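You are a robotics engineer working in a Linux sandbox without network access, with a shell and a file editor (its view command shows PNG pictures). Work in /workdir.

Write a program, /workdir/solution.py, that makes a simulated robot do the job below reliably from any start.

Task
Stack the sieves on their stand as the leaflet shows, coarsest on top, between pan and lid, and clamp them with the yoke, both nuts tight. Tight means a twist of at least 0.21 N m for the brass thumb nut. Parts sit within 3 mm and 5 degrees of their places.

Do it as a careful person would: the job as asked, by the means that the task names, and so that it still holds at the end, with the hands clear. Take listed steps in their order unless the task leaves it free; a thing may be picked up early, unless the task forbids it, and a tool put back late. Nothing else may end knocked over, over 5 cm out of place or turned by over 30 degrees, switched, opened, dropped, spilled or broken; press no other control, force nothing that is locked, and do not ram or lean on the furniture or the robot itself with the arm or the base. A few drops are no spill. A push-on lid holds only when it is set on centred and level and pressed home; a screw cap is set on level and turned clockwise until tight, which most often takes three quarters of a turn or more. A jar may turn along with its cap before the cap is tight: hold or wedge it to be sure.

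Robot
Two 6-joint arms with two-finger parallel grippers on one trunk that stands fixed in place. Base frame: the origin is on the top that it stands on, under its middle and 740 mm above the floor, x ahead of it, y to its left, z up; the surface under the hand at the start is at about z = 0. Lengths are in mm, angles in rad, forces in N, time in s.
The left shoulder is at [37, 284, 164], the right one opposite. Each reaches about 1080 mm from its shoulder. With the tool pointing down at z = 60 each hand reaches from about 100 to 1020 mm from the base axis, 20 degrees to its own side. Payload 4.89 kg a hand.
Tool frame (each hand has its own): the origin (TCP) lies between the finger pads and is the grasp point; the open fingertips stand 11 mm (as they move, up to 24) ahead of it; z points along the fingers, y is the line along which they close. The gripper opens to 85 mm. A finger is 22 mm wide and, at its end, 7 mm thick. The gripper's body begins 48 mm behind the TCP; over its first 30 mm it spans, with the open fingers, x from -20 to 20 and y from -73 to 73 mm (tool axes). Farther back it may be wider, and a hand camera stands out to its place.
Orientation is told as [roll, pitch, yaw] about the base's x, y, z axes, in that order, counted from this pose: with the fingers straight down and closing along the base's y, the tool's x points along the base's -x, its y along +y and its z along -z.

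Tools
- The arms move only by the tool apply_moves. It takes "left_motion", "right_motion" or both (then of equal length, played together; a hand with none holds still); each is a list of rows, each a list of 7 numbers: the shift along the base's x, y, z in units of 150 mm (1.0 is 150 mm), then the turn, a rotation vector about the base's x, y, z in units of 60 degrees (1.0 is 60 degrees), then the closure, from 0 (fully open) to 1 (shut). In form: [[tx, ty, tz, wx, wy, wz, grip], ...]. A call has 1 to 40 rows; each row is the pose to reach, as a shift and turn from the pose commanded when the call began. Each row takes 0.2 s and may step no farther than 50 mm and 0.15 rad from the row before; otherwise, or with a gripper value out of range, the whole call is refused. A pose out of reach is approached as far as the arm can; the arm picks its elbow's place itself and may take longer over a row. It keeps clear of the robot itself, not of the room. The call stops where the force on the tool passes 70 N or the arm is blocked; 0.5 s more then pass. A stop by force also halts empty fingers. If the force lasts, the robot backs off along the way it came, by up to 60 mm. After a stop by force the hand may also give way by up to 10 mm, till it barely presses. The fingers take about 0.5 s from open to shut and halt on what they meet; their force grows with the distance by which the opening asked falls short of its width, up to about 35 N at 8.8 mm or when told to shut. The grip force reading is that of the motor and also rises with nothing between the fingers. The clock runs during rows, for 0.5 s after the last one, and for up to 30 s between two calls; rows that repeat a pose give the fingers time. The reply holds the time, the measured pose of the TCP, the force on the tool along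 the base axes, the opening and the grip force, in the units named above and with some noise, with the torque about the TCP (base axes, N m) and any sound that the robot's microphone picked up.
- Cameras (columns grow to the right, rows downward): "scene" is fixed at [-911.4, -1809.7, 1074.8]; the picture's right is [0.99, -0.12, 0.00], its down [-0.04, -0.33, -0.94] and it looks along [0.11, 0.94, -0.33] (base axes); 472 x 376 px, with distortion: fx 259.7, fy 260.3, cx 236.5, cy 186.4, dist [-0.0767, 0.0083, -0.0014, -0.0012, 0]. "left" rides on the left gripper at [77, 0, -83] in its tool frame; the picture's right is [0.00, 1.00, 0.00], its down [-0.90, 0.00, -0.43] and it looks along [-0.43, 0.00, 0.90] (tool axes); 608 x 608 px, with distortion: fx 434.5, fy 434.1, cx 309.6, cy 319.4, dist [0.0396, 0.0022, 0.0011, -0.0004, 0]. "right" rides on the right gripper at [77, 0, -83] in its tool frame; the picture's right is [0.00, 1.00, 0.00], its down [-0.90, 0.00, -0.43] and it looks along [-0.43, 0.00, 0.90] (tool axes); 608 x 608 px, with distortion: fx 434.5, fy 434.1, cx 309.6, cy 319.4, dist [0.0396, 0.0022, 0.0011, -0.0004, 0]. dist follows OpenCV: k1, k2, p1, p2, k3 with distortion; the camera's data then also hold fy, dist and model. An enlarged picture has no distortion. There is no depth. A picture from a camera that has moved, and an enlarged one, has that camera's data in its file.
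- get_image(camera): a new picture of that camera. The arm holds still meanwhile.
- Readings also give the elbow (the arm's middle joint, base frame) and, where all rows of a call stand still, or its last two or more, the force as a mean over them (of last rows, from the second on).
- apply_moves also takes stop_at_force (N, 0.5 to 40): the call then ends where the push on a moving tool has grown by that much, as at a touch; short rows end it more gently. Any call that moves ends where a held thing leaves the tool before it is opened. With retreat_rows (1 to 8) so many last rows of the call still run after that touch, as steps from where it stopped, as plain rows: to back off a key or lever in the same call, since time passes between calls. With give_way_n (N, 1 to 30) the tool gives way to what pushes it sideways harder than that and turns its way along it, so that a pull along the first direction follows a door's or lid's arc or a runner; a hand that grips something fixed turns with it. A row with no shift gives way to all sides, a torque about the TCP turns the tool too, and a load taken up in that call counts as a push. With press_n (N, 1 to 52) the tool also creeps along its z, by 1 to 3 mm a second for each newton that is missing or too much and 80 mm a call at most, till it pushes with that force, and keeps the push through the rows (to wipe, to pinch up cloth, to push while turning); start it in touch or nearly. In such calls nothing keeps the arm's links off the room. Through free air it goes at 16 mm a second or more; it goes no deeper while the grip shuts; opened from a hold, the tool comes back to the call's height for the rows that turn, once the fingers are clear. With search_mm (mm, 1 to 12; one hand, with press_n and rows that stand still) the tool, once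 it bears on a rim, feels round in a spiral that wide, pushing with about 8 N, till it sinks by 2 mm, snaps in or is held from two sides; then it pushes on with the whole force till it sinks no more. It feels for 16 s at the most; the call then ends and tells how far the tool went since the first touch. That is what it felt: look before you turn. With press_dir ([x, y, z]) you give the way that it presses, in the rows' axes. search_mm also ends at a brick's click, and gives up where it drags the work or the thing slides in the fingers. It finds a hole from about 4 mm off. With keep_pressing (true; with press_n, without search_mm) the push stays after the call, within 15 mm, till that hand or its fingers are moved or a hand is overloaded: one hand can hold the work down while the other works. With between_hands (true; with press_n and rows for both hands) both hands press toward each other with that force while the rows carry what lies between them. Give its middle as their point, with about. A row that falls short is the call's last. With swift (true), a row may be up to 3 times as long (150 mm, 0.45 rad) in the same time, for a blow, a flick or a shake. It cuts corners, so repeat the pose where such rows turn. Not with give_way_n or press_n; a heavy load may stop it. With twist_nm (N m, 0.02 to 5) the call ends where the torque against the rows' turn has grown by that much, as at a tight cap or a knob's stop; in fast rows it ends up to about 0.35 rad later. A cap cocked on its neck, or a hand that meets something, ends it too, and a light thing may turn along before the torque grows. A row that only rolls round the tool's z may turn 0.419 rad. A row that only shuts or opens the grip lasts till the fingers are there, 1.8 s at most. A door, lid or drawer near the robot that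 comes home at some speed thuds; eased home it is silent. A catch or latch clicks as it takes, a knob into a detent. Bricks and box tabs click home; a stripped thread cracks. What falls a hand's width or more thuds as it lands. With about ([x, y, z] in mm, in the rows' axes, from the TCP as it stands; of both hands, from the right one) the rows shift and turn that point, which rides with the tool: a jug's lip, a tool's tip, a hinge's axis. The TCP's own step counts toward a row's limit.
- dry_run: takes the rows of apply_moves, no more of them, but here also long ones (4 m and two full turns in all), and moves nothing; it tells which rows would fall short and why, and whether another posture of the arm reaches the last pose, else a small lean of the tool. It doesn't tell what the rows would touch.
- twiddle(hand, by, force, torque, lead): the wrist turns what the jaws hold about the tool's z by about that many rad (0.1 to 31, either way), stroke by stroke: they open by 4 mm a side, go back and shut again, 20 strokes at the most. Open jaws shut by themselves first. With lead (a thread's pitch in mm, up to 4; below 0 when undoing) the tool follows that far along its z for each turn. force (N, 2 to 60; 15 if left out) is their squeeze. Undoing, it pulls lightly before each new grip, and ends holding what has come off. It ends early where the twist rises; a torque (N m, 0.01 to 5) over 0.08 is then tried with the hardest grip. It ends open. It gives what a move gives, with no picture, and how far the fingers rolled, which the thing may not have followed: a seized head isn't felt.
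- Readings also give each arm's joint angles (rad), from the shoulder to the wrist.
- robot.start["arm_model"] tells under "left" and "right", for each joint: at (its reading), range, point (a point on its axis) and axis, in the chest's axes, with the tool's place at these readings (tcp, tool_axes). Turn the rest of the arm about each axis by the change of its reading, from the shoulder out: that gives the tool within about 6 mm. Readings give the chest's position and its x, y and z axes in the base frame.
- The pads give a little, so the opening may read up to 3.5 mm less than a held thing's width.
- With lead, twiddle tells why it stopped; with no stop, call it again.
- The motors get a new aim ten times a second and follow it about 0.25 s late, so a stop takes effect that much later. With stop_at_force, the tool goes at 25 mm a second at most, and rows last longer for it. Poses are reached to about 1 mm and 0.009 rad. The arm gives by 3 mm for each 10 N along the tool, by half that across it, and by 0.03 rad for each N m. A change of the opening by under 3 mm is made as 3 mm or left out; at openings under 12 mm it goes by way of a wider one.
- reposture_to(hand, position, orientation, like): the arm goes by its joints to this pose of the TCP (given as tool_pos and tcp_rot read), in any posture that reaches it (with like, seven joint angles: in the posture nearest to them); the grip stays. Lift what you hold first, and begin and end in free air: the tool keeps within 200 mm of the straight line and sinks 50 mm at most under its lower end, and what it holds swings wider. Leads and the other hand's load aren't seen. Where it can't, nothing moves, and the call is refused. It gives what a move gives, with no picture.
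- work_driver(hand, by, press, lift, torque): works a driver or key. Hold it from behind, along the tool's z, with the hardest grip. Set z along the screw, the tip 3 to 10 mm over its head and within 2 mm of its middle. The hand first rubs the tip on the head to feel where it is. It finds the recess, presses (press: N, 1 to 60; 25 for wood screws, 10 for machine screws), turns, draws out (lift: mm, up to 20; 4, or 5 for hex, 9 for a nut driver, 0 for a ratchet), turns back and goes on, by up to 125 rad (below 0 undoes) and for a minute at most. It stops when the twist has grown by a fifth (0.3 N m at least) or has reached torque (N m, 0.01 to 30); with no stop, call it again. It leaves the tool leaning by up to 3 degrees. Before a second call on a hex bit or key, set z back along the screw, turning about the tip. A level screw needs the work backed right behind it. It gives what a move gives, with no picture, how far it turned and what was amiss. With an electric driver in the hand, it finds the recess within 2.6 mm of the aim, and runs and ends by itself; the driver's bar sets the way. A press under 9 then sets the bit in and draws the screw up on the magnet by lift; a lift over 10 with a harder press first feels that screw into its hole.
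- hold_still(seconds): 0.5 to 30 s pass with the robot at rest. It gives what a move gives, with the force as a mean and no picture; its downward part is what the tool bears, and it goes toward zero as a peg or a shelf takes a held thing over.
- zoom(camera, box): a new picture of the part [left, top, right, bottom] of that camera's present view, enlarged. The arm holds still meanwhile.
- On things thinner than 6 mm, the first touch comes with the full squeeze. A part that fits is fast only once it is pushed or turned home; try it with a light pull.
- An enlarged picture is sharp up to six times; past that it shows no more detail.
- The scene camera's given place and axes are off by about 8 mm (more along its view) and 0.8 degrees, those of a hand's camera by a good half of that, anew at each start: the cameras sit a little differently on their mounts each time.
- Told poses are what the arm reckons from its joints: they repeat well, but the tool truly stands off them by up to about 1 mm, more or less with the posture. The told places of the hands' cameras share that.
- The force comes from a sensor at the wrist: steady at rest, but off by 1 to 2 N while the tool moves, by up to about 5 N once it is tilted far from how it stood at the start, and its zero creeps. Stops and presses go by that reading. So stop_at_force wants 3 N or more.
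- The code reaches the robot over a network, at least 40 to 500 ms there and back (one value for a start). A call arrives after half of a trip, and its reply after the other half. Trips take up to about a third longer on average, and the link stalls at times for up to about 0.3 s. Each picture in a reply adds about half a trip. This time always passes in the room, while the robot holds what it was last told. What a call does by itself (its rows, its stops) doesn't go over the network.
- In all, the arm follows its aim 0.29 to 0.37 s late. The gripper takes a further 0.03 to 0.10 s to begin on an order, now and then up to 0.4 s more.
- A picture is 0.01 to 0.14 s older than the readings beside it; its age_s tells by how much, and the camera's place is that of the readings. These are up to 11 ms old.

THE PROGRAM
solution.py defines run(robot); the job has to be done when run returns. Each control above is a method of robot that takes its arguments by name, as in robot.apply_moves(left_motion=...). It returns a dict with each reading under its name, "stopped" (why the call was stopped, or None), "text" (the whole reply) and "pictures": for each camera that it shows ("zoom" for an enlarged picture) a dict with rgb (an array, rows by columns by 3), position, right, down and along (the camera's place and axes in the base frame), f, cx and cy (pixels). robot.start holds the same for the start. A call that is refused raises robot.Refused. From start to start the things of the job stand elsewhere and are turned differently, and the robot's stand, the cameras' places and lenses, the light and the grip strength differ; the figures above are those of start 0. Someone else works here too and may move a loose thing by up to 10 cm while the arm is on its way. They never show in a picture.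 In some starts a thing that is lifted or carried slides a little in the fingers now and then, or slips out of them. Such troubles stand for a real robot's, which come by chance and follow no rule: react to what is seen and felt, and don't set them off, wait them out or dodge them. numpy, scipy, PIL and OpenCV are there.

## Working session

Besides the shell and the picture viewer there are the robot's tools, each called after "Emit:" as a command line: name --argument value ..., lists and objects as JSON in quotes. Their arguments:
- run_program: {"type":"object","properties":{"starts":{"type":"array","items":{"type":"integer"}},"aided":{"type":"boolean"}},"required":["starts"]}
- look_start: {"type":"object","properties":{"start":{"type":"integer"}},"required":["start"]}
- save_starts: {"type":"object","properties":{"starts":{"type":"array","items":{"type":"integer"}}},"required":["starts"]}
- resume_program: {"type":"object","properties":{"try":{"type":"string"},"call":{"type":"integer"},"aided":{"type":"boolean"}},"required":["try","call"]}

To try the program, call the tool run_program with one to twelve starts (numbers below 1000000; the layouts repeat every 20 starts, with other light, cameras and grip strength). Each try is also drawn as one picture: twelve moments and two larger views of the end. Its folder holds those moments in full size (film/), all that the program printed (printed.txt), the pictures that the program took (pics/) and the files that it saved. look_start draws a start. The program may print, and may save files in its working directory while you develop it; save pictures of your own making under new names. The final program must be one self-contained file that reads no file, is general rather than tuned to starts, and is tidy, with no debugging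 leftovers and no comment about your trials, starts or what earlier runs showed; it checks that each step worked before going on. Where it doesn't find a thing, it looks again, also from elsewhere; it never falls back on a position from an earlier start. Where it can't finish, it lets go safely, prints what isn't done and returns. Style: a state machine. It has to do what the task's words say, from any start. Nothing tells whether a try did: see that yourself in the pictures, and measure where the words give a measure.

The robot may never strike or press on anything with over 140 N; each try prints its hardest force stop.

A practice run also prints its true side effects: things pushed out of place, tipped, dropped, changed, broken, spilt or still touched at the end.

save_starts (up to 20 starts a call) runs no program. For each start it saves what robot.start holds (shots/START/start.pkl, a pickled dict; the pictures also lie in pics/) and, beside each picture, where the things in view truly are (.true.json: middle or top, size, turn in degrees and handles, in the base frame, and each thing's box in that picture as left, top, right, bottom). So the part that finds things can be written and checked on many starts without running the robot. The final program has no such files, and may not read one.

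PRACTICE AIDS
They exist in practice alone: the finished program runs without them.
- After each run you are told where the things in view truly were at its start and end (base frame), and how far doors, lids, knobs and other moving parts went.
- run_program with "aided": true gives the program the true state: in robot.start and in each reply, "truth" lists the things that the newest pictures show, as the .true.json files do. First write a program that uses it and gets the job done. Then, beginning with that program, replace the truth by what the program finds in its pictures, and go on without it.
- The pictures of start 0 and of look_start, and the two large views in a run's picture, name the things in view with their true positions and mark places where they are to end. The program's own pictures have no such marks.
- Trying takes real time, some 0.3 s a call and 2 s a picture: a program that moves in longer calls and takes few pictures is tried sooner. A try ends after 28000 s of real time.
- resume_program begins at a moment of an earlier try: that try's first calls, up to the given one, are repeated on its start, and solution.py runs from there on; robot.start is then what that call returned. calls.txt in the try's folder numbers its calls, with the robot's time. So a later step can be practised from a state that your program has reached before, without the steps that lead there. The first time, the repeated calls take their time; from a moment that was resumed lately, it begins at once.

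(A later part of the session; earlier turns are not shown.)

```bash
cd /workdir && cat src/d_parts.py src/e_sight.py
```

```text
# ---------------------------------------------------------------- the things of the job

def tint(hue, gain):
    """Weights of red, green and blue that pick out this hue (degrees) from any grey."""
    return gain * np.cos(rad(hue - np.array([0, 120, 240]))) / 1.5


LIGHT = np.full(3, 5.0)
STEEL_ON_TEAL = np.array([12.0, 0.0, 0.0])

RIM, BORE, WALL_HEIGHT, PITCH = 53.0, 50.5, 35.0, 27.0
LABEL_HALF_ANGLE = 25
BASE_SIZE, BASE_TOP, RING_TOP = np.array([139.4, 199.4]), 23.0, 28.4
ROD_SPAN, ROD_TOP, THREAD_PITCH = 72.0, 225.0, 1.25
TIPPED = rad(40)        # a nut that is tilted more than this doesn't fall back on its collar
RODS = np.array([[0, ROD_SPAN, 0], [0, -ROD_SPAN, 0]])

BASE = Outline.rectangle(BASE_SIZE, 21.0, 5.5, tint(183, 40))
RING = Outline.circle(57, RING_TOP, None, STEEL_ON_TEAL) + Outline.circle(-51, RING_TOP, None, STEEL_ON_TEAL)
ROD_FACE = Outline.circle(3, 0, None, 4 * LIGHT, 0.9, count=48)
ROD_TIP = ROD_FACE + Outline.circle(4, -1, None, 4 * LIGHT, 0.7, count=48)
ROD_ON_BASE = Outline.circle(4, -1, None, -tint(183, 30))


class Part:
    """A loose thing of the job; seat is its place in the stand's frame, pose where it was last seen."""

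    labelled = False
    tipped = False      # whether it has to be turned over first
    on_rods = False     # whether it is slipped over the rods
    agreement = 0.5     # share of its outline that has to show
    grain = 4.0         # step of the search for it
    look_from = 80.0    # how far to its side the camera is put
    rest = 4.0          # height of its underside on the tray
    entry = 8.0         # how far above its landing it begins to enter
    play = 9.0          # how far it can slide across the pads
    creep = 1.3         # how far it may seem to shift in a firm grip
    thread = 0.0        # how far above its seat it lands
    spins = rad(np.arange(0, 360, 12))

    def __init__(self, name, hue, seat, outline):
        self.name, self.hue, self.seat, self.outline = name, hue, seat, outline
        self.mark = outline
        self.pose = None
        self.drift = np.zeros(3)    # how far it sits beside its seat, once it is there
        self.tries, self.grips_tried = 0, []
        self.on_thread = False

    def hull(self):
        return np.vstack([ring_points(self.radius, z, 32) for z in np.linspace(0, self.height, 4)])

    def has_colour(self, view, pose):
        hue, saturation, _ = view.shade(pose(self.skin))
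        if self.hue is None:
            return saturation < 0.075
        return saturation > 0.07 and abs(wrap(rad(hue - self.hue))) < rad(14)

    def grips(self):
        """Poses of the tool in the part's frame, each with its cost."""
        for yaw, lean, cost in self.leans:
            R = turn(rad(yaw) * UP) @ FINGERS_DOWN @ turn([0, rad(lean), 0])
            tips = np.array([[x, 0, fingertip(self.width)] for x in (-11, 11)]) @ R.T
            pinch = R @ [-lean / 10, 0, 17]
            yield Pose(self.pinch - [pinch[0], pinch[1], tips[:, 2].min()], R), cost


class Dish(Part):
    """The pan or a sieve, pinched by its wall."""

    radius, height, top, width, opening = RIM, WALL_HEIGHT, WALL_HEIGHT, 4.0, 20.0
    play, creep = 1.5, 2.0
    pinch = np.array([51.3, 0, 17.0])
    leans = [(yaw, lean, cost) for yaw in (90, -90) for lean, cost in ((0, 0), (15, 6))]
    skin = ring_points(51.8, WALL_HEIGHT - 1)

    def rim_brightness(self, view, pose):
        """How bright the rim is against the floor."""
        return view.shade(pose(self.skin))[2] / view.shade(pose(ring_points(20, 10)), 3)[2]

    def has_coarse_mesh(self, view, pose):
        floor = pose(grid([0, 0, 10], 18, 3.3))
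        smooth = view.colours(floor, max(2, round(2 / view.pixel_size(pose.p))))
        ripple = np.abs(view.colours(floor).sum(1) / smooth.sum(1) - 1)
        return (ripple > 0.05).sum() > 0.4 * np.isfinite(ripple).sum()


class Pan(Dish):
    def __init__(self, seat):
        outer, inner = (Outline.circle(radius, WALL_HEIGHT, None, LIGHT, 0.5) for radius in (RIM, -BORE))
        super().__init__("pan", None, seat, outer + inner + Outline.circle(RIM, np.nan, 8.0, LIGHT, 1.0))
        self.mark = outer + inner

    def has_colour(self, view, pose):
        bare_floor = view.shade(pose(ring_points(20, 10)))[1] < 0.06 and not self.has_coarse_mesh(view, pose)
        return super().has_colour(view, pose) and bare_floor and self.rim_brightness(view, pose) > 0.83


class Sieve(Dish):
    labelled, look_from = True, 140.0

    def __init__(self, name, hue, seat):
        super().__init__(name, hue, seat, Outline.circle(RIM, WALL_HEIGHT, 8.0, tint(hue, 18))
                         + Outline.circle(-BORE, WALL_HEIGHT, 10.0, tint(hue, 18)))


class BlackSieve(Dish):
    """Its wall hardly stands out from a grey tray, so it is known by its mesh and the sheen on its rim."""

    labelled, look_from = True, 140.0
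    agreement, creep = 0.3, 3.5

    def __init__(self, seat):
        mesh = Outline.circle(-BORE, WALL_HEIGHT, 10.0, [-8, 0, 0], gap=3.0)
        outer, inner = (Outline.circle(radius, np.nan, WALL_HEIGHT, [0, 22, 22]) for radius in (RIM, -BORE))
        super().__init__("black sieve", None, seat, mesh + outer + inner)
        self.mark = outer + inner + Outline.circle(-44, 22, 12, -2 * LIGHT)

    def has_colour(self, view, pose):
        near = view.pixel_size(pose.p) < 0.8
        return super().has_colour(view, pose) and (
            self.has_coarse_mesh(view, pose) if near else self.rim_brightness(view, pose) < 0.92)


class Lid(Part):
    radius, height, top, width, opening = RIM, 37.0, 11.0, 18.0, 43.0
    agreement = 0.62
    pinch = np.array([0, 0, 15.5])
    leans = [(0, 0, 0), (0, 15, 6)]
    skin = ring_points(40, 11)

    def __init__(self, seat):
        disc, knob = Outline.circle(52.6, 11, None, LIGHT, 0.6), Outline.circle(9, 35, 11, -LIGHT, count=36)
        super().__init__("lid", None, seat, disc + knob)

    def has_colour(self, view, pose):
        dark_knob = view.shade(pose(ring_points(4, 37)))[2] < 0.85 * view.shade(pose(self.skin))[2]
        return super().has_colour(view, pose) and dark_knob

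    def hull(self):
        return np.vstack([ring_points(RIM, z, 32) for z in (0, 11)] + [ring_points(9, z, 8) for z in (24, 37)])


class Yoke(Part):
    radius, height, top, width, opening = 92.0, 12.0, 12.0, 36.0, 50.0
    on_rods = True
    rest, entry = 11.0, 29.0
    spins = [0, np.pi]
    pinch = np.array([0, 0, 1.2])
    leans = [(0, lean, abs(lean - 25) / 5) for lean in (0, 12, 25, 33, 40, 46)]
    skin = np.array([[x, y, 12.0] for x in (-85, -55, -35, -18, 18, 35, 55, 85) for y in (-11, 11)])

    def __init__(self, seat):
        orange = tint(24, 14)
        bore = Outline.circle(-10.3, 12, None, orange, count=32)
        holes = [Outline.circle(-4.55, 12, None, orange, at=(x, 0), count=32) for x in (-ROD_SPAN, ROD_SPAN)]
        super().__init__("yoke", 24, seat, sum(holes, bore + Outline.rectangle(np.array([180.0, 36.0]), 12, 0, orange)))
        self.mark = bore

    def hull(self):
        return np.array([[x, y, z] for x in range(-90, 91, 10) for y in (-18, 18) for z in (0, 12)], float)


class Nut(Part):
    """A knurled head on a narrow collar. Once dropped, it may lean on both, lie on its side or stand on its head."""

    radius, height, top, width, opening = 14.0, 16.0, 16.0, 27.7, 43.0
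    on_rods, look_from = True, 150.0
    grain, entry, thread = 2.5, 9.7, 7.3
    pinch = np.array([0, 0, 7.5])
    leans = [(0, 0, 0), (0, 12, 6), (0, 22, 10), (0, 35, 16), (0, 50, 22)]
    skin = ring_points(8.7, 16)
    head = np.vstack([ring_points(13.9, 6), ring_points(13.9, 16)])
    collar = np.vstack([ring_points(7.6, 0), ring_points(7.6, 6)])
    middle = 11 * UP    # of the head

    def __init__(self, name, seat):
        brass = tint(108, 30)       # tells brass from the orange yoke as well as from grey
        face = Outline.circle(13.0, 16, np.nan, brass, count=48) + Outline.circle(-4.33, 16, None, brass, count=32)
        super().__init__(name, 43, seat, face + Outline.circle(13.6, np.nan, 6.2, brass, count=48))

    @property
    def tipped(self):
        return self.pose.tilt > TIPPED

    def hull(self):
        return np.vstack([self.head, self.collar])

    def tipped_grip(self, tilt, lean, yaw):
        """The tool's pose in the frame of the nut that lies tilted so, with the fingers well clear of the floor."""
        lie = self.lying(np.zeros(3), 0, tilt)
        R = turn(yaw * UP) @ FINGERS_DOWN @ turn([0, lean, 0])
        drop = min(lie(self.middle)[2] - 1.5, 6.5)      # from the head's middle down to the fingers' lower corner
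        deep = max(3.5, (drop - 11 * np.sin(abs(lean))) / np.cos(lean))
        across = (drop - deep * np.cos(lean)) / np.sin(lean) - 11 * np.sign(lean) if lean else 0
        return lie.inverse() @ Pose(lie(self.middle) - R @ [across, 0, fingertip(self.width) - deep], R)

    def lying(self, point, yaw, tilt):
        """The nut at rest with its head over this point of the floor, tipped by tilt toward yaw."""
        R = turn(yaw * UP) @ turn([0, tilt, 0])
        return Pose(point - R @ self.middle * [1, 1, 0] - (self.hull() @ R[2]).min() * UP, R)


def make_parts():
    """The parts in the leaflet's order: the sieves go from 0.09 mm (blue) up to 2 mm (black), labels to the front."""
    levels = [Pose([0, 0, BASE_TOP + i * PITCH]) for i in range(7)]
    yoke = Pose.level(levels[6].p + 11 * UP, np.pi / 2)
    return [Pan(levels[0]), Sieve("blue sieve", 221, levels[1]), Sieve("green sieve", 127, levels[2]),
            Sieve("yellow sieve", 45, levels[3]), Sieve("red sieve", 2, levels[4]), BlackSieve(levels[5]),
            Lid(levels[6]), Yoke(yoke),
            Nut("first nut", Pose(yoke.p + 12 * UP + RODS[0])), Nut("second nut", Pose(yoke.p + 12 * UP + RODS[1]))]


# ---------------------------------------------------------------- finding things in pictures

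WORK_AREA = np.array([370.0, 0.0, 0.0]), (260, 620)     # middle and reach of the table in front of the robot
# How a nut can lie: its tilt, the step of the search for its yaw (degrees), and how unlikely that is.
NUT_LIES = [(0, 360, 0), (43, 7.5, 0.01), (90, 7.5, 0.01), (180, 360, 0.01),
            (65, 15, 0.04), (115, 15, 0.04), (140, 15, 0.04), (160, 15, 0.04)]
score, share_of = itemgetter(0), itemgetter(1)


def sight_stand(view):
    """The stand with its ring in sight anywhere in the picture, or None."""
    for place in best_places(view, RING, grid(*WORK_AREA, 5), 5, 6):
        pose = sight_base(view, Pose.level(place, best_yaw(view, BASE, place)), 10)
        if pose:
            return pose
    return None


def sight_base(view, near, reach):
    """The stand by its teal base, within reach of near; or None."""
    pose, share = fit(view, BASE, home_in(view, BASE, near, reach, 3) if reach else near, [5, 5, 0, 0, 0, 0.1], 4)
    return pose if share > 0.4 else None


def sight_rod(view, mark, near, reach):
    """The middle of the rod's tip within reach of near, or None."""
    pose, share = fit(view, mark + ROD_FACE, home_in(view, mark, Pose(near), reach, 0.6), [1, 1, 0, 0, 0, 0], 0.3)
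    return pose.p if share > 0.3 else None


def likely_poses(view, part, places):
    """Rough poses, at these places, of things with the part's shape and colour."""
    for place in best_places(view, part.mark, places, part.grain, 8):
        pose = Pose.level(place, best_yaw(view, part.outline, place) if isinstance(part, Yoke) else 0.0)
        pose = home_in(view, part.outline, pose, 3 * part.grain, 2.5)
        if part.has_colour(view, pose):
            yield pose


def sight_part(view, part, near, reach):
    """The part within reach of the point near, or None."""
    lie = isinstance(part, Nut) and sight_lie(view, part, near)
    if lie and lie.tilt > TIPPED:
        return lie
    found = [(0, None)]
    for rough in likely_poses(view, part, grid(near, reach, part.grain)):
        pose, share = measure(view, part, rough)
        if share > part.agreement and part.has_colour(view, pose):
            found.append((share, pose))
    return max(found, key=score)[1]


def measure(view, part, near):
    """The part's pose, taken as level unless it plainly isn't, and its share of agreeing samples."""
    spin = 0.1 * isinstance(part, Yoke)
    large = np.linalg.norm(near.p - view.camera.p) < 14 * part.radius
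    level, level_share = fit(view, part.outline, Pose.level(near.p, near.yaw), [3, 3, 5 * large, 0, 0, spin], 2.5)
    if not large or level_share > 0.85:
        return level, level_share
    ray = level(part.top * UP) - view.camera.p
    farther = [level.shifted(ray * drop / -ray[2]) for drop in (-8, 8, 16, 24) if level.p[2] - drop > -6]
    for pose, share in [fit(view, part.outline, pose, [3, 3, 5, 0, 0, spin], 2.5) for pose in farther]:
        if share > 1.1 * level_share:
            level, level_share = pose, share
    top = Pose(part.top * UP)
    leans = [lean * heading(a) for lean in rad([7, 14, 22]) for a in rad(np.arange(0, 360, 45))]
    guesses = [best_of(view, part.outline, pose.R, grid(pose.p, 6, 3), 3)
               for pose in ((level @ top).nudged([0, 0, 0, *lean]) @ top.inverse() for lean in leans)]
    starts = [near] + [pose for _, pose in sorted(guesses, key=score)[-3:]]
    fits = [fit(view, part.outline, pose, [3, 3, 5, 0.1, 0.1, spin], 4) for pose in starts]
    tilted, tilted_share = max(fits, key=share_of)
    if tilted.tilt > rad(2.5) and tilted_share > 1.2 * level_share:
        return tilted, tilted_share
    return level, level_share


def sight_again(view, part):
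    """The part from close by, where it was last seen; or None."""
    if part.tipped:
        patch = brass_patch(view, part.pose(part.middle))
        agreement, pose = match_nut(view, part, patch, part.pose) if patch.any() else (0, None)
        shows = agreement > 0.8
    else:
        pose, share = measure(view, part, home_in(view, part.outline, part.pose, 8, 2))
        shows = share > 0.8 * part.agreement
    return pose if shows and apart(pose.p, part.pose.p) < 7 else None


def fit_sideways(view, part, near):
    """The part's pose and its share of agreeing samples, given that it is at most shifted a little from near."""
    slack = [2, 2, 0, 0, 0, 0.02 * isinstance(part, Yoke)]
    return fit(view, part.outline, home_in(view, part.outline, near, 2, 1), slack, 1.5)


def sight_held(view, part, tool, held):
    """The part's pose in the tool's frame, or None. It counts as still at held unless it has plainly slid or swung."""
    pads, expected = tool @ Pose([0, 0, 16]), tool @ held
    slides = np.array([[x, 0, z] for x in np.arange(-part.play, part.play + 1, 1.5)
                       for z in np.arange(-4.5, 12.1, 1.5)])
    guesses = []
    for swing in rad(np.arange(-15, 16, 5)):
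        pose = pads.nudged([0, 0, 0, 0, swing, 0]) @ pads.inverse() @ expected
        value, pose = best_of(view, part.outline, pose.R, pose.p + slides @ tool.R.T, 1.8)
        guesses.append((value - 0.2 * abs(swing), pose))
    across, spin = min(part.play, 2), 0.02 * isinstance(part, Yoke)
    swung, swung_share = fit(view, part.outline, max(guesses, key=score)[1], [across, 0.5, 3, 0, 0.1, spin], 2.5, pads)
    slid, slid_share = fit(view, part.outline, Pose(swung.p, expected.R), [across, 0.5, 3, 0, 0, spin], 2, pads)
    still, still_share = fit_sideways(view, part, expected)
    plainly_swung = np.arccos(min(1, swung.R[:, 2] @ expected.R[:, 2])) > rad(1.5)
    share, pose = max((still_share * (1.4 if np.linalg.norm(still.p - expected.p) < part.creep else 0.8), still),
                      (slid_share, slid), (swung_share / 1.15 * plainly_swung, swung), key=score)
    return tool.inverse() @ pose if share > 0.6 * part.agreement else None


def brass_patch(view, point):
    """The mask of the brass patch that lies nearest to point in the picture, with its holes filled."""
    image = cv2.GaussianBlur(view.image, (0, 0), 1.0)
    across = image @ np.exp(1j * rad([0, 120, 240])) / 1.5 / image.mean(2)
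    brass = (np.abs(across) > 0.1) & (np.abs(np.angle(across) - rad(43)) < rad(13))
    contours = cv2.findContours(np.uint8(brass) & view.clear, cv2.RETR_EXTERNAL, cv2.CHAIN_APPROX_NONE)[0]
    contours = [contour for contour in contours if cv2.contourArea(contour) * view.pixel_size(point) ** 2 > 150]
    pixel = view.project(point).tolist()
    nearest = sorted(contours, key=lambda contour: -cv2.pointPolygonTest(contour, pixel, True))[:1]
    return cv2.drawContours(np.zeros_like(view.clear), nearest, -1, 1, cv2.FILLED)


def centroid(mask):
    moments = cv2.moments(mask)
    return np.array([moments["m10"], moments["m01"]]) / max(moments["m00"], 1)


def match_nut(view, nut, patch, pose):
    """Brings the nut's silhouette onto the patch; returns how well it and the dark bore agree there, and the pose."""
    for _ in range(3):
        shape = np.zeros_like(patch)
        for piece in (nut.head, nut.collar):
            cv2.fillConvexPoly(shape, cv2.convexHull(np.round(view.project(pose(piece))).astype(np.int32)), 1)
        slopes = view.project(pose.p + np.eye(3)[:2]) - view.project(pose.p)
        across = np.linalg.solve(slopes.T, centroid(patch) - centroid(shape))
        away = (pose(nut.middle) - view.camera.p) * np.clip(np.sqrt(shape.sum() / patch.sum()) - 1, -0.03, 0.03)
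        pose = pose.shifted(away + [*across, 0])
    lowest, ray = pose(nut.hull())[:, 2].min(), pose(nut.middle) - view.camera.p
    if lowest < 17:     # it lies on the table or on a tray, which tells its distance better than its size does
        pose = pose.shifted(ray * (3 - lowest) / ray[2])
    end = nut.height * (pose.inverse()(view.camera.p)[2] > 0)
    bore, face = (np.nan_to_num(view.colours(pose(ring_points(r, end))) @ tint(nut.hue, 1)).mean() for r in (3.4, 5.3))
    return (shape & patch).sum() / (shape | patch).sum() + 0.15 * (1 - bore / max(face, bore, 1e-3)), pose


def sight_lie(view, nut, near):
    """The nut near this point of the floor, whichever way up it lies; or None."""
    patch = brass_patch(view, near + nut.middle)
    if not patch.any():
        return None
    found = []
    for tilt, yaw_step, doubt in NUT_LIES:
        for yaw in np.arange(0, 360, yaw_step):
            agreement, pose = match_nut(view, nut, patch, nut.lying(near, rad(yaw), rad(tilt)))
            found.append((agreement - doubt, pose))
    agreement, pose = max(found, key=score)
    return pose if agreement > 0.89 else None


def sight_nut_height(view, nut, seat):
    """How far the nut on its rod stands above seat, or None."""
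    heights = np.arange(-3, 18, 0.7)
    rough = heights[scan(view, nut.outline, np.eye(3), seat + heights[:, None] * UP, 1.2).argmax()]
    pose, share = fit(view, nut.outline, Pose(seat + rough * UP), [0.05, 1, 2, 0, 0, 0], 1.5,
                      Pose.level(seat + rough * UP, np.arctan2(*(view.camera.p - seat)[1::-1])))
    return pose.p[2] - seat[2] if share > 0.35 else None


def sight_label(view, pose):
    """The sieve's pose with x turned to its label, or None if no end of the label shows."""
    wall = np.stack([ring_points(RIM + 0.2, z, 360) for z in np.linspace(17, 26, 7)])
    eye = pose.inverse()(view.camera.p)
    facing = (wall[0, :, :2] @ eye[:2] / RIM - RIM) / eye[2] > 0.1
    white = np.where(facing, view.colours(pose(wall)).min(-1).mean(0), np.nan)
    best, best_score = None, 0.3
    for middle in range(360):
        inside = white[(middle + np.arange(-LABEL_HALF_ANGLE, LABEL_HALF_ANGLE + 1)) % 360]
        steps = []
        for side in (-1, 1):
            end = middle + side * LABEL_HALF_ANGLE
            label, bare = (white[(end + way * side * np.arange(1, 4)) % 360].mean() for way in (-1, 1))
            if np.isfinite(label + bare) and np.isfinite(inside).sum() > 15:
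                lift = min(label, 1.5 * np.nanmedian(inside) - 0.5 * bare) - bare
                steps.append(lift / bare + 0.1 * (label - bare))
        if steps and min(steps) > 0.3 and sum(steps) > best_score:
            best, best_score = middle, sum(steps)
    return None if best is None else pose @ Pose.level([0, 0, 0], rad(best))


def solve_mount(sightings, stand):
    """The camera's mount error and the stand's pose that best explain sightings of known points of the stand.

    Each sighting is (told camera, the point as seen in the camera's frame, the point in the stand's frame, the weight
    of its distance). Also returns the largest miss.
    """
    slack = np.array([4, 4, 4, 0.006, 0.006, 0.006, 20, 20, 0.02])

    def misses(x):
        pose = Pose.level(stand.p + [x[6], x[7], 0], stand.yaw + x[8])
        rows = []
        for told, seen, point, weight in sightings:
            due = told.nudged(x[:6]).inverse()(pose(point))
            far, due_far = np.linalg.norm(seen), np.linalg.norm(due)
            rows.append([*(seen * due_far / far - due), weight * (far - due_far)])
        return np.ravel(rows), pose

    x = least_squares(lambda x: np.r_[misses(x * slack)[0] / 0.4, x], np.zeros(9), method="lm").x * slack
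    miss, pose = misses(x)
    return x[:6], pose, np.abs(miss).max()
```

```bash
cd /workdir && cat src/f_hand.py dev/tail.py dev/t21.py dev/cl.py dev/lg.sh; ls runs | tail -30
```

```text
# ---------------------------------------------------------------- a hand

SAFE_HEIGHT = 295.0     # with the TCP this high, the hand and its load pass over the rods
WIDE_OPEN = 85.0
WRIST_RANGE = rad(163)
UPPER_ARM, FOREARM, ARM_OFFSET, WRIST_LINK, WRIST_TO_TCP, ARM_RADIUS = 425.0, 392.0, 134.0, 100.0, 242.0, 62.0
BODY_BOXES = np.array([((-20, -75, -78), (20, 75, -48)),            # gripper body
                       ((40, -24, -142), (102, 24, -58)),           # camera
                       ((-62, -35, -142), (0, 35, -70)),            # block opposite the camera
                       ((-48, -48, -300), (48, 48, -78))], float)   # wrist


class Setback(Exception):
    """A step didn't work as meant."""


def upright(p, yaw):
    """The tool's pose at p with the fingers straight down."""
    return Pose(p, turn(yaw * UP) @ FINGERS_DOWN)


def yaw_and_lean(tool):
    attitude = Pose(R=tool.R @ FINGERS_DOWN)
    return attitude.yaw, rotvec(turn(-attitude.yaw * UP) @ attitude.R)


def raised(pose, height):
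    return Pose([pose.p[0], pose.p[1], max(pose.p[2], height)], pose.R)


def clearance(tool, width, points):
    """The least gap between the hand and these points."""
    local = tool.inverse()(points[apart(points, tool.p) < 260])[:, None]
    boxes = np.vstack([finger_boxes(width), BODY_BOXES])
    gaps = np.maximum(np.maximum(boxes[:, 0] - local, local - boxes[:, 1]), 0)
    return np.sqrt(np.min((gaps ** 2).sum(-1), initial=1e4))


class Hand:
    """One arm with its gripper and camera."""

    def __init__(self, robot, name):
        self.robot, self.name = robot, name
        self.base = np.add(robot.start["arm_model"][name]["point"][0], robot.start["chest position"])
        self.side = np.sign(self.base[1])
        self.opening = WIDE_OPEN
        self.mount = np.zeros(6)    # how the camera sits off its told place
        self.calibrated = False
        self.stand = None           # the stand's pose as this arm reckons it
        self.pose = self.width = self.stopped = None
        self.note(robot.start)
        first = self.view(robot.start["pictures"][name])
        self.eye = self.pose.inverse() @ first.told
        self.lens, self.picture_size = first.lens, len(first.image)

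    def note(self, reply):
        turned = Rotation.from_euler("xyz", reply[self.name + "_tcp_rot"]).as_matrix()
        self.pose = Pose(reply[self.name + "_tool_pos"], turned @ FINGERS_DOWN)
        self.width = reply[self.name + "_width"]
        self.stopped = reply.get("stopped")
        return reply

    # ---- moving

    def bearing(self, tool):
        """The direction from the arm's base to the wrist, and their distance."""
        x, y, _ = tool([0, 0, -WRIST_TO_TCP]) - self.base
        return np.arctan2(y, x), np.hypot(x, y)

    def links(self, tool):
        """Points along the arm's middle line, from the shoulder to the wrist, with the elbow up."""
        bearing, distance = self.bearing(tool)
        ahead = heading(bearing + self.side * np.arcsin(min(ARM_OFFSET / distance, 1)))
        inward = self.side * ARM_OFFSET * np.cross(ahead, UP)
        back = np.cross(np.cross(UP, ahead), tool.R[:, 2])
        wrist = tool([0, 0, -WRIST_TO_TCP])
        knuckle = wrist + WRIST_LINK * back / np.linalg.norm(back)
        way = knuckle - inward - self.base
        span = np.linalg.norm(way)
        bend = np.arccos(np.clip((UPPER_ARM ** 2 + span ** 2 - FOREARM ** 2) / (2 * UPPER_ARM * span), -1, 1))
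        elbow = self.base + turn(bend * np.cross(ahead, UP)) @ way * UPPER_ARM / span
        joints = self.base + inward, elbow + inward, elbow, knuckle - inward, knuckle, wrist
        return np.vstack([np.linspace(a, b, 10) for a, b in zip(joints, joints[1:])])

    def wrist_turn(self, tool):
        return wrap(yaw_and_lean(tool)[0] - self.bearing(tool)[0])

    def rows(self, goals, step, turn_step):
        """Rows of apply_moves, less the grip, that lead through these poses without winding the wrist past its ends."""
        def unfold(tool):
            return np.r_[tool.p, self.bearing(tool)[0] + self.wrist_turn(tool), yaw_and_lean(tool)[1]]

        rows, here, last = [], unfold(self.pose), np.zeros(3)
        for there in map(unfold, goals):
            way = there - here
            angle = abs(way[3]) + np.linalg.norm(way[4:])
            count = int(max(np.linalg.norm(way[:3]) / step, angle / turn_step)) + 1
            for at in here + way * np.arange(1, count + 1)[:, None] / count:
                vector = rotvec(turn(at[3] * UP) @ turn(at[4:]) @ FINGERS_DOWN @ self.pose.R.T)
                long_way = vector * (1 - 2 * np.pi / max(np.linalg.norm(vector), 1e-6))
                last = min((vector, long_way), key=lambda v: np.linalg.norm(v - last))
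                rows.append(np.r_[(at[:3] - self.pose.p) / 150, last / rad(60)])
            here = there
        return rows

    def motion(self, rows):
        return {self.name + "_motion": [[*map(float, row), 1 - self.opening / WIDE_OPEN] for row in rows]}

    def can_reach(self, *goals):
        return "every row is in reach" in self.robot.dry_run(**self.motion(self.rows(goals, 400, 1.2)))["text"]

    def play(self, rows, **options):
        self.note(self.robot.apply_moves(**self.motion(rows), **options))

    def move(self, goal, step=40):
        """Goes to goal through free air."""
        for _ in range(3):
            rows = self.rows([goal], step, 0.14)
            self.play(rows[:40])
            if self.stopped:
                raise Setback(f"the move was {self.stopped}")
            if len(rows) <= 40:
                break
        if np.linalg.norm(self.pose.p - goal.p) > 8:
            raise Setback(f"the {self.name} hand fell short")

    def rise(self, step=40):
        if self.pose.p[2] < SAFE_HEIGHT - 10:
            self.move(raised(self.pose, SAFE_HEIGHT), step)

    def travel(self, goal, step=40):
        """Goes up, across and down to goal."""
        self.rise(step)
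        self.move(raised(goal, SAFE_HEIGHT), step)
        if goal.p[2] < SAFE_HEIGHT:
            self.move(goal, step)

    def settle(self, goal, tolerance):
        """Moves to goal, and corrects till it is there to within tolerance sideways."""
        for _ in range(6):
            self.move(goal, 20)
            if max(apart(self.pose.p, goal.p), 45 * angle_between(self.pose, goal)) < tolerance:
                break

    def lower(self, to, force, step=3.0):
        """Goes straight down to this height, or till it touches; tells whether it did."""
        depth = self.pose.p[2] - to
        count = int(np.clip(depth / step + 1, 1, 40))
        self.play([[0, 0, -depth * i / count / 150, 0, 0, 0] for i in range(1, count + 1)], stop_at_force=force)
        return bool(self.stopped)

    def feel_in(self):
        """Presses down and feels round till what the hand holds slips onto its rod."""
        self.play([np.zeros(6)], press_n=8, press_dir=[0, 0, -1], search_mm=4)

    def ease_in(self):
        """Presses down lightly and goes round a small circle twice, so that what the hand holds drops into its ring."""
        circle = [[*(1.2 / 150 * heading(angle)), 0, 0, 0] for angle in np.linspace(0, 4 * np.pi, 17)]
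        self.play(circle + [np.zeros(6)] * 3, press_n=4, press_dir=[0, 0, -1])

    def set_opening(self, opening):
        self.opening = opening
        self.play([np.zeros(6)])

    def screw(self, by, torque):
        """Turns the nut between the fingers on; tells how far they rolled and whether the torque was reached."""
        reply = self.note(self.robot.twiddle(hand=self.name, by=float(by), force=20, torque=torque, lead=THREAD_PITCH))
        return abs(float(reply["fingers rolled"])), "rose to the torque" in (self.stopped or "")

    def park(self):
        goal = upright([self.base[0] + 340, self.base[1] + 60 * self.side, 380], 0)
        if np.linalg.norm(self.pose.p - goal.p) > 20:
            self.travel(goal)

    # ---- looking

    def camera(self, tool):
        return tool @ self.eye.nudged(self.mount)

    def view(self, picture):
        return View(picture, self.pose, self.width, self.mount)

    def look(self):
        return self.view(self.robot.get_image(camera=self.name)["pictures"][self.name])

    def zoom(self, point, radius):
        """An enlarged picture of what lies within radius of point."""
        ray = self.lens @ self.camera(self.pose).inverse()(point)
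        half = int(np.clip(1.15 * radius * self.lens[0, 0] / ray[2], 50, self.picture_size / 2 - 1))
        u, v = np.clip(ray[:2] / ray[2], half, self.picture_size - half - 1).astype(int).tolist()
        reply = self.robot.zoom(camera=self.name, box=[u - half, v - half, u + half, v + half])
        return self.view(reply["pictures"]["zoom"])

    def close_up(self, part, place):
        return self.zoom(place + part.height / 2 * UP, part.radius + 18)

    def camera_over(self, point, yaw, height):
        """The upright pose, with the TCP at this height, that puts the camera straight over point."""
        offset = self.camera(upright([0, 0, 0], yaw)).p
        return upright([point[0] - offset[0], point[1] - offset[1], height], yaw)

    def face(self, point, side, distance):
        """Puts the camera that far toward side from point, or as nearly so as the arm can; tells whether it could."""
        self.opening = WIDE_OPEN
        for near, swing, skew in ((1, 0, 0), (1, 0.4, 0), (1, -0.4, 0), (1, 0, 0.45), (1, 0, -0.45),
                                  (0.5, 0, 0), (0.2, 1.2, 0), (0.2, -1.2, 0)):
            eye = point + near * distance * heading(side + swing)
            goal = self.camera_over(eye, side + swing + skew + np.pi, SAFE_HEIGHT)
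            if abs(self.wrist_turn(goal)) < WRIST_RANGE and self.can_reach(raised(self.pose, SAFE_HEIGHT), goal):
                self.travel(goal)
                return True
        return False


# ---------------------------------------------------------------- choosing a grip

LEAN_TO_TAKE = rad(50)  # the hand can lean this far over a table with its camera up,
ROCK = rad(83)          # and rock this far from there till the camera is near the table


@dataclass
class Plan:
    """How a hand takes a part and where it puts it.

    grip is the tool's pose in the part's frame turned by pick; that frame ends up at its goal turned by place.
    The goal is the part's seat, or else a spare pose on a tray.
    """

    cost: float
    hand: Hand
    grip: Pose
    pick: Pose
    place: Pose
    spare: Pose


def pose_cost(hand, tool, width, obstacles, leaflet):
    """How awkward this pose of the tool is; infinite if the hand or its arm doesn't fit there."""
    wrist, lowest = abs(hand.wrist_turn(tool)), min(tool(corners(box))[:, 2].min() for box in BODY_BOXES)
    cramped = max(0, min(262, 725 - 1.7 * tool([0, 0, -WRIST_TO_TCP])[2]) - hand.bearing(tool)[1])
    if wrist > WRIST_RANGE or lowest < 15 or cramped > 70:
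        return np.inf
    links = hand.links(tool)
    gap, arm_gap = clearance(tool, width, obstacles), cdist(links, obstacles).min() - ARM_RADIUS
    leaflet_gap = min(clearance(tool, width, leaflet), cdist(links, leaflet).min() - ARM_RADIUS)
    if gap < 1.5 or arm_gap < 5:
        return np.inf
    return 60 / (min(gap, arm_gap / 2, 25) + 2) + 0.7 * wrist ** 2 + cramped / 2 + 2 * max(0, 15 - leaflet_gap)


def repeats(part, tool):
    """The cost of trying a grip that is like earlier ones."""
    return sum(max(0, 10 - 12 * angle_between(tool, old)) for old in part.grips_tried)


def plans(hand, part, spare, obstacles, leaflet):
    """The ways for this hand to bring the part to its seat, or to the spare pose if one is given."""
    spins = [Pose.level([0, 0, 0], spin) for spin in part.spins]
    for grip, grip_cost in part.grips():
        picks, places = ([pose_cost(hand, pose @ spin @ grip, part.opening, obstacles, leaflet) for spin in spins]
                         for pose in (part.pose, spare or hand.stand @ part.seat))
        for i, spin in enumerate(spins):
            j = i if part.labelled else int(np.argmin(places))
            total = grip_cost + picks[i] + places[j]
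            if total < 80:
                yield Plan(total + repeats(part, part.pose @ spin @ grip), hand, grip, spin, spins[j], spare)


def turning_plans(hand, nut, spots, obstacles, leaflet):
    """The ways for this hand to set a tipped nut down on one of these spots, rocked toward upright.

    Where the hand has no room to lean, the nut is only moved, so that it lies better for the next go.
    """
    def cost(pose, grip):
        return pose_cost(hand, pose @ grip, nut.opening, obstacles, leaflet)

    def rocking(tilt):
        return nut.tipped_grip(tilt, LEAN_TO_TAKE * min(tilt / ROCK, 1), 0)

    def spares(tilt):
        """Ways for the nut to lie tilted so, each with the cost of going on from there."""
        poses = [nut.lying(spot, yaw, tilt) for spot in spots for yaw in nut.spins[::3]]
        return [(cost(pose, rocking(tilt)) if tilt > TIPPED else 0, pose) for pose in poses]

    tilt = nut.pose.tilt
    spins = [Pose.level([0, 0, 0], spin) for spin in (nut.spins[::2] if tilt > rad(170) else [0])]
    rocked, moved = spares(max(tilt - ROCK, 0)), spares(tilt)
    ways = [(rocking(tilt), rocked, 0, 6)]
    ways += [(nut.tipped_grip(tilt, lean, yaw), moved, 25, 2) for lean in rad([-30, 0, 25, 40]) for yaw in (0, np.pi)]
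    for grip, ends, detour, variety in ways:
        picks = sorted(((cost(nut.pose @ spin, grip), spin) for spin in spins), key=score)[:2]
        places = sorted(((later + cost(spare, grip), spare) for later, spare in ends), key=score)[:variety]
        for (pick_cost, spin), (place_cost, spare) in product(picks, places):
            total = detour + pick_cost + place_cost
            if total < 110:
                yield Plan(total + repeats(nut, nut.pose @ spin @ grip), hand, grip, spin, Pose(), spare)


# ======== development wrapper
import pickle as _pk, io as _io, sys as _sys, traceback as _tb, time as _tm, builtins as _bi
_LOG = []; _TXT = []; _TRUTH = {}; _CLK = [0]; _NOTES = []; _NOW = {}
_pp = lambda p: p and (p.p.copy(), p.R.copy())
def log(*a):
    _TXT.append(f"{_CLK[0]:6.1f} #{len(_LOG)} " + " ".join(str(np.round(x, 2)) if isinstance(x, (np.ndarray, float, np.floating)) else str(x) for x in a))
def print(*a):
    log("PRINT", *a); _bi.print(f"{_CLK[0]:.0f}s", *[str(x)[:110] for x in a])
class _Proxy:
    def __init__(s, r): s.r = r; s.start = r.start; s.Refused = r.Refused
    def __getattr__(s, n):
        def call(**k):
            rep = getattr(s.r, n)(**k); _CLK[0] = rep.get("clock", _CLK[0])
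            keep = dict(rep); keep["pictures"] = {c: {**p, "rgb": cv2.imencode(".png", p["rgb"])[1]} for c, p in rep.get("pictures", {}).items()}
            _LOG.append((n, k, keep))
            j = _NOW.get("job")
            _NOTES.append(j and dict(state=_NOW["state"], done=j.done+10-len(j.parts), hand=j.hand.name, mount=j.hand.mount.copy(), stand=_pp(j.hand.stand), held=_pp(j.held), gripped=_pp(j.gripped), pose=_pp(j.parts[min(j.done, len(j.parts)-1)].pose)))
            if rep.get("truth") and n not in ("dry_run",): _TRUTH["now"] = rep["truth"]
            if n in ("twiddle",) or rep.get("stopped") or "search_mm" in k:
                h = k.get("hand") or ("left" if "left_motion" in k else "right")
                log("  ", n, {a: b for a, b in k.items() if "motion" not in a}, rep.get("stopped"), rep.get(h + "_tool_pos"), "F", rep.get(h + "_force"), "w", rep.get(h + "_width"),
                    [l for l in rep["text"].split("\n") if not l.startswith(("left", "right", "chest", "clock", "stopped"))])
            return rep
        return call
def _truth(name):
    key = "nut" if "nut" in name else name
    return [(t["centre"], t["yaw"], t["tilt"]) for t in _TRUTH.get("now", []) if key in t["name"] and "leaflet" not in t["name"]]
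def _desc(p): return "None" if p is None else f"{np.round(p.p, 1)} yaw {np.degrees(p.yaw):.1f} tilt {np.degrees(p.tilt):.1f}"
def _wrap(name):
    f = getattr(Job, name)
    def g(s, *a):
        part = s.parts[min(s.done, len(s.parts)-1)]; t = _tm.process_time(); _NOW.update(job=s, state=name)
        try:
            return f(s, *a)
        finally:
            x = ""
            if name in ("find", "read_label", "approach"): x = _desc(part.pose)
            if name == "calibrate": x = [(np.round(h.mount * [1, 1, 1, 1e3, 1e3, 1e3], 1).tolist(), _desc(h.stand)) for h in s.hands], _truth("stand")
            if name == "take_stock": x = [(p.name, p.pose and np.round(p.pose.p).tolist()) for p in s.parts]
            if name == "inspect": x = f"drift {np.round(part.drift, 2)}"
            if name == "choose_grip" and s.plan: x = f"{s.plan.hand.name} cost {s.plan.cost:.1f} pick {np.degrees(s.plan.pick.yaw):.0f} lean {np.degrees(Pose(R=s.plan.grip.R @ FINGERS_DOWN).tilt):.0f} spare {_desc(s.plan.spare)}"
            if name in ("grip", "carry", "aim") and s.held: x = f"held {np.round(s.held.p - s.plan.grip.inverse().p, 1)} {np.round(np.degrees(rotvec(s.held.R @ s.plan.grip.R)), 1)} at {_desc(s.hand.pose @ s.held)} w {s.hand.width}" + (f" off {np.round(s.trim,2)}" if name == "aim" else "")
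            log(name.upper(), part.name, x, "T", _truth(part.name), f"cpu {_tm.process_time() - t:.1f}")
    g.__name__ = name
    setattr(Job, name, g)
for _n in "survey calibrate take_stock find recheck read_label choose_grip approach grip carry aim seat inspect set_aside recover run_down tighten finish".split(): _wrap(_n)
def _spy(name, fmt):
    f = globals()[name]
    def g(*a):
        r = f(*a); log("    ." + name, fmt(r, *a)); return r
    globals()[name] = g
_spy("sight_held", lambda r, v, p, t, h: None if r is None else f"{np.round(r.p - h.p, 2)} {np.round(np.degrees(rotvec(r.R @ h.R.T)), 1)}")
_spy("sight_base", lambda r, v, n, *a: None if r is None else f"{np.round(r.p - n.p, 2)} {np.degrees(wrap(r.yaw - n.yaw)):.2f}")
_spy("sight_nut_height", lambda r, *a: r)
_spy("sight_part", lambda r, v, p, n, *a: f"{p.name} near {np.round(n)} {_desc(r)}")
_spy("sight_rod", lambda r, v, m, n, *a: None if r is None else np.round(r - n, 2))
_spy("solve_mount", lambda r, *a: f"{np.round(r[0] * [1,1,1,1e3,1e3,1e3], 1)} miss {r[2]:.2f}")
_spy("sight_label", lambda r, *a: _desc(r))
def run(robot):
    try:
        if "_EXPERIMENT" in globals(): _EXPERIMENT(_Proxy(robot))
        else: Job(_Proxy(robot)).run()
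    except Exception:
        print(_tb.format_exc()[-100:]); log(_tb.format_exc())
    open("log.txt", "w").write("\n".join(_TXT) + "\n"); _pk.dump(dict(start=robot.start, calls=_LOG, notes=_NOTES), open("calls.pkl", "wb"))
exec(open('/workdir/dev/cl.py').read())
ims=[]
for a in sys.argv[1:]:
    r,i=a.split(':'); i=int(i); R=Run(r); n=R.note(i); v=R.nview(i); part=make_parts()[n['done']]; tool=R.state(i,n['hand'])[0]
    im=rgb8(v.image); im[v.clear==0]//=2
    if n['state'] in('carry','aim'):
        ex=tool@n['gripped']; h=sight_held(v,part,tool,n['gripped']); still,sh=fit_sideways(v,part,ex)
        print(a,'still',round(sh,2),np.round((still.p-ex.p)@tool.R,1),'res',h and np.round(h.p-n['gripped'].p,1))
        ps=[(ex,(0,255,0)),(h and tool@h,(255,0,255))]
    else:
        tp,_=tpose(R,i,part.name,part.height); p=sight_part(v,part,tp,12); ps=[(Pose(tp),(0,255,0)),(p,(255,0,255))]
        print(a,p and np.round(p.p-tp,1),p and fit_sideways(v,part,p)[1])
    for p,c in ps:
        if p:
            pts,ok=part.outline.edge(p.inverse()(v.camera.p))
            for u in v.project(p(pts[ok])): cv2.circle(im,tuple(np.round(u).astype(int).tolist()),1,c,-1)
    ims.append(im)
montage(ims,'/workdir/pics/m.png',3,608)
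exec(open('/workdir/dev/load.py').read())
import re
class Run:
    def __init__(s,name):
        s.name=name
        d=pickle.load(open(f'/workdir/runs/{name}/calls.pkl','rb')); s.start=d['start']; s.calls=d['calls']; s.notes=d.get('notes',[])
        s.log=open(f'/workdir/runs/{name}/log.txt').read().split('\n')
    def pic(s,i):
        n,k,r=s.calls[i]; c,p=next(iter(r['pictures'].items())); return k['camera'],{**p,'rgb':cv2.imdecode(p['rgb'],1)}
    def state(s,i,h):
        for n,k,r in s.calls[i::-1]:
            if h+'_tool_pos' in r: return toolpose(r[h+'_tool_pos'],r[h+'_tcp_rot']),r[h+'_width']
    def view(s,i,mount=np.zeros(6)):
        h,p=s.pic(i); t,w=s.state(i,h); return View(p,t,w,np.array(mount,float))
    def truth(s,i,key):
        return [t for t in s.calls[i][2].get('truth',[]) if key in t['name']]
    def pics(s,a=0,b=None): return [i for i,(n,k,r) in enumerate(s.calls) if n in('get_image','zoom') and i>=a and (b is None or i<b)]
def draw(im,v,outline,pose,col=(255,0,255),S=1):
    pts,ok=outline.edge(pose.inverse()(v.camera.p))
    for u,w in v.project(pose(pts[ok]))*S+(S-1)/2:
        if 0<=u<im.shape[1]-1 and 0<=w<im.shape[0]-1: im[int(round(w)),int(round(u))]=col
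    return im
def _note(s,i):
    n=dict(s.notes[i])
    for k in ('stand','held','gripped','pose'): n[k]=n[k] and Pose(*n[k])
    return n
Run.note=_note
Run.nview=lambda s,i: s.view(i,s.notes[i]['mount'])
def tpose(R,i,name,height):
    t=R.truth(i,name); t=[x for x in t if 'tray' not in x['name']]
    return t and (np.array(t[0]['centre'],float)-height/2*UP, t[0]['tilt'])
#!/bin/sh
awk -v a=$2 -v b=$3 '$1>=a && $1<=b' /workdir/runs/$1/log.txt | sed -E 's/the force on the tool changed by as much as was asked; the commanded pose now lies on the row.s line, as far along as the tool got//; s/ +/ /g; s/cpu.*//' | cut -c1-${4:-210}
020_start107
020_start111
020_start116
021_start118
021_start119
021_start120
021_start121
021_start122
021_start123
021_start124
021_start125
021_start126
021_start127
021_start128
021_start129
022_start125
023_start126
024_start128
025_start125
025_start130
025_start131
025_start132
025_start133
025_start134
025_start135
025_start136
025_start137
025_start138
025_start139
025_start145
```

```bash
cd /workdir && export OMP_NUM_THREADS=1 && python3 dev/t21.py 025_start133:264 025_start133:288 2>&1 | tail; grep -n "black" runs/025_start133/log.txt | head -30 | cut -c1-200
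```

```text
025_start133:264 None None
025_start133:288 None None
21:  31.4 #31     .sight_part black sieve near [246. 344.   4.] [246.1 343.2   7.3] yaw 0.0 tilt 0.0
36:  31.4 #45 TAKE_STOCK pan [('pan', None), ('blue sieve', [387.0, 342.0, 4.0]), ('green sieve', None), ('yellow sieve', [245.0, 208.0, 2.0]), ('red sieve', [385.0, 206.0, 4.0]), ('black sieve', [246
56:  91.9 #72 TAKE_STOCK pan [('pan', [276.0, -195.0, 5.0]), ('blue sieve', [387.0, 342.0, 4.0]), ('green sieve', [410.0, -194.0, 3.0]), ('yellow sieve', [245.0, 208.0, 2.0]), ('red sieve', [385.0, 20
163: 318.4 #253     .sight_part black sieve near [217. 201.   4.] None
164: 318.4 #254     .sight_part black sieve near [191. 201.   4.] None
165: 318.4 #255     .sight_part black sieve near [204. 214.  25.] None
166: 318.4 #256     .sight_part black sieve near [187. 213.  25.] None
167: 318.4 #257     .sight_part black sieve near [301. 211.  25.] None
168: 318.4 #258     .sight_part black sieve near [352. 119.  25.] None
169: 324.0 #262     .sight_part black sieve near [256. 340.   4.] [245.6 343.7   6.6] yaw 0.0 tilt 0.0
170: 324.0 #262 FIND black sieve [245.6 343.7   6.6] yaw 0.0 tilt 0.0 T [([247.0, 344.0, 22.0], -53.0, 0)] cpu 5.4
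171: 324.0 #262 RECHECK black sieve  T [([247.0, 344.0, 22.0], -53.0, 0)] cpu 0.0
172: 327.5 #265     .sight_part black sieve near [246. 344.   7.] None
173: 327.5 #265 READ_LABEL black sieve [245.6 343.7   6.6] yaw 0.0 tilt 0.0 T [([247.0, 344.0, 22.0], -53.0, 0)] cpu 0.3
174: 327.5 #265 PRINT read_label: the black sieve has gone from where it stood
175: 327.5 #265 RECOVER black sieve  T [([247.0, 344.0, 22.0], -53.0, 0)] cpu 0.0
176: 329.0 #269     .sight_part black sieve near [237. 237.   4.] None
177: 329.0 #270     .sight_part black sieve near [239. 211.   4.] None
178: 329.0 #271     .sight_part black sieve near [211. 212.   4.] None
179: 329.0 #272     .sight_part black sieve near [330. 222.   4.] None
180: 329.0 #273     .sight_part black sieve near [206. 225.  25.] None
181: 329.0 #274     .sight_part black sieve near [322. 236.  25.] None
182: 329.0 #275     .sight_part black sieve near [307. 206.  25.] None
183: 329.0 #276     .sight_part black sieve near [353. 118.  25.] None
184: 335.3 #280     .sight_part black sieve near [256. 363.   4.] [246.  343.9   6.1] yaw 0.0 tilt 0.0
185: 335.3 #280 FIND black sieve [246.  343.9   6.1] yaw 0.0 tilt 0.0 T [([247.0, 344.0, 22.0], -53.0, 0)] cpu 6.0
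189: 343.3 #286 RECHECK black sieve  T [([247.0, 344.0, 22.0], -53.0, 0)] cpu 0.9
190: 346.8 #289     .sight_part black sieve near [246. 344.   6.] None
191: 346.8 #289 READ_LABEL black sieve [246.  343.9   6.1] yaw 0.0 tilt 0.0 T [([247.0, 344.0, 22.0], -53.0, 0)] cpu 0.3
192: 346.8 #289 PRINT read_label: the black sieve has gone from where it stood
```

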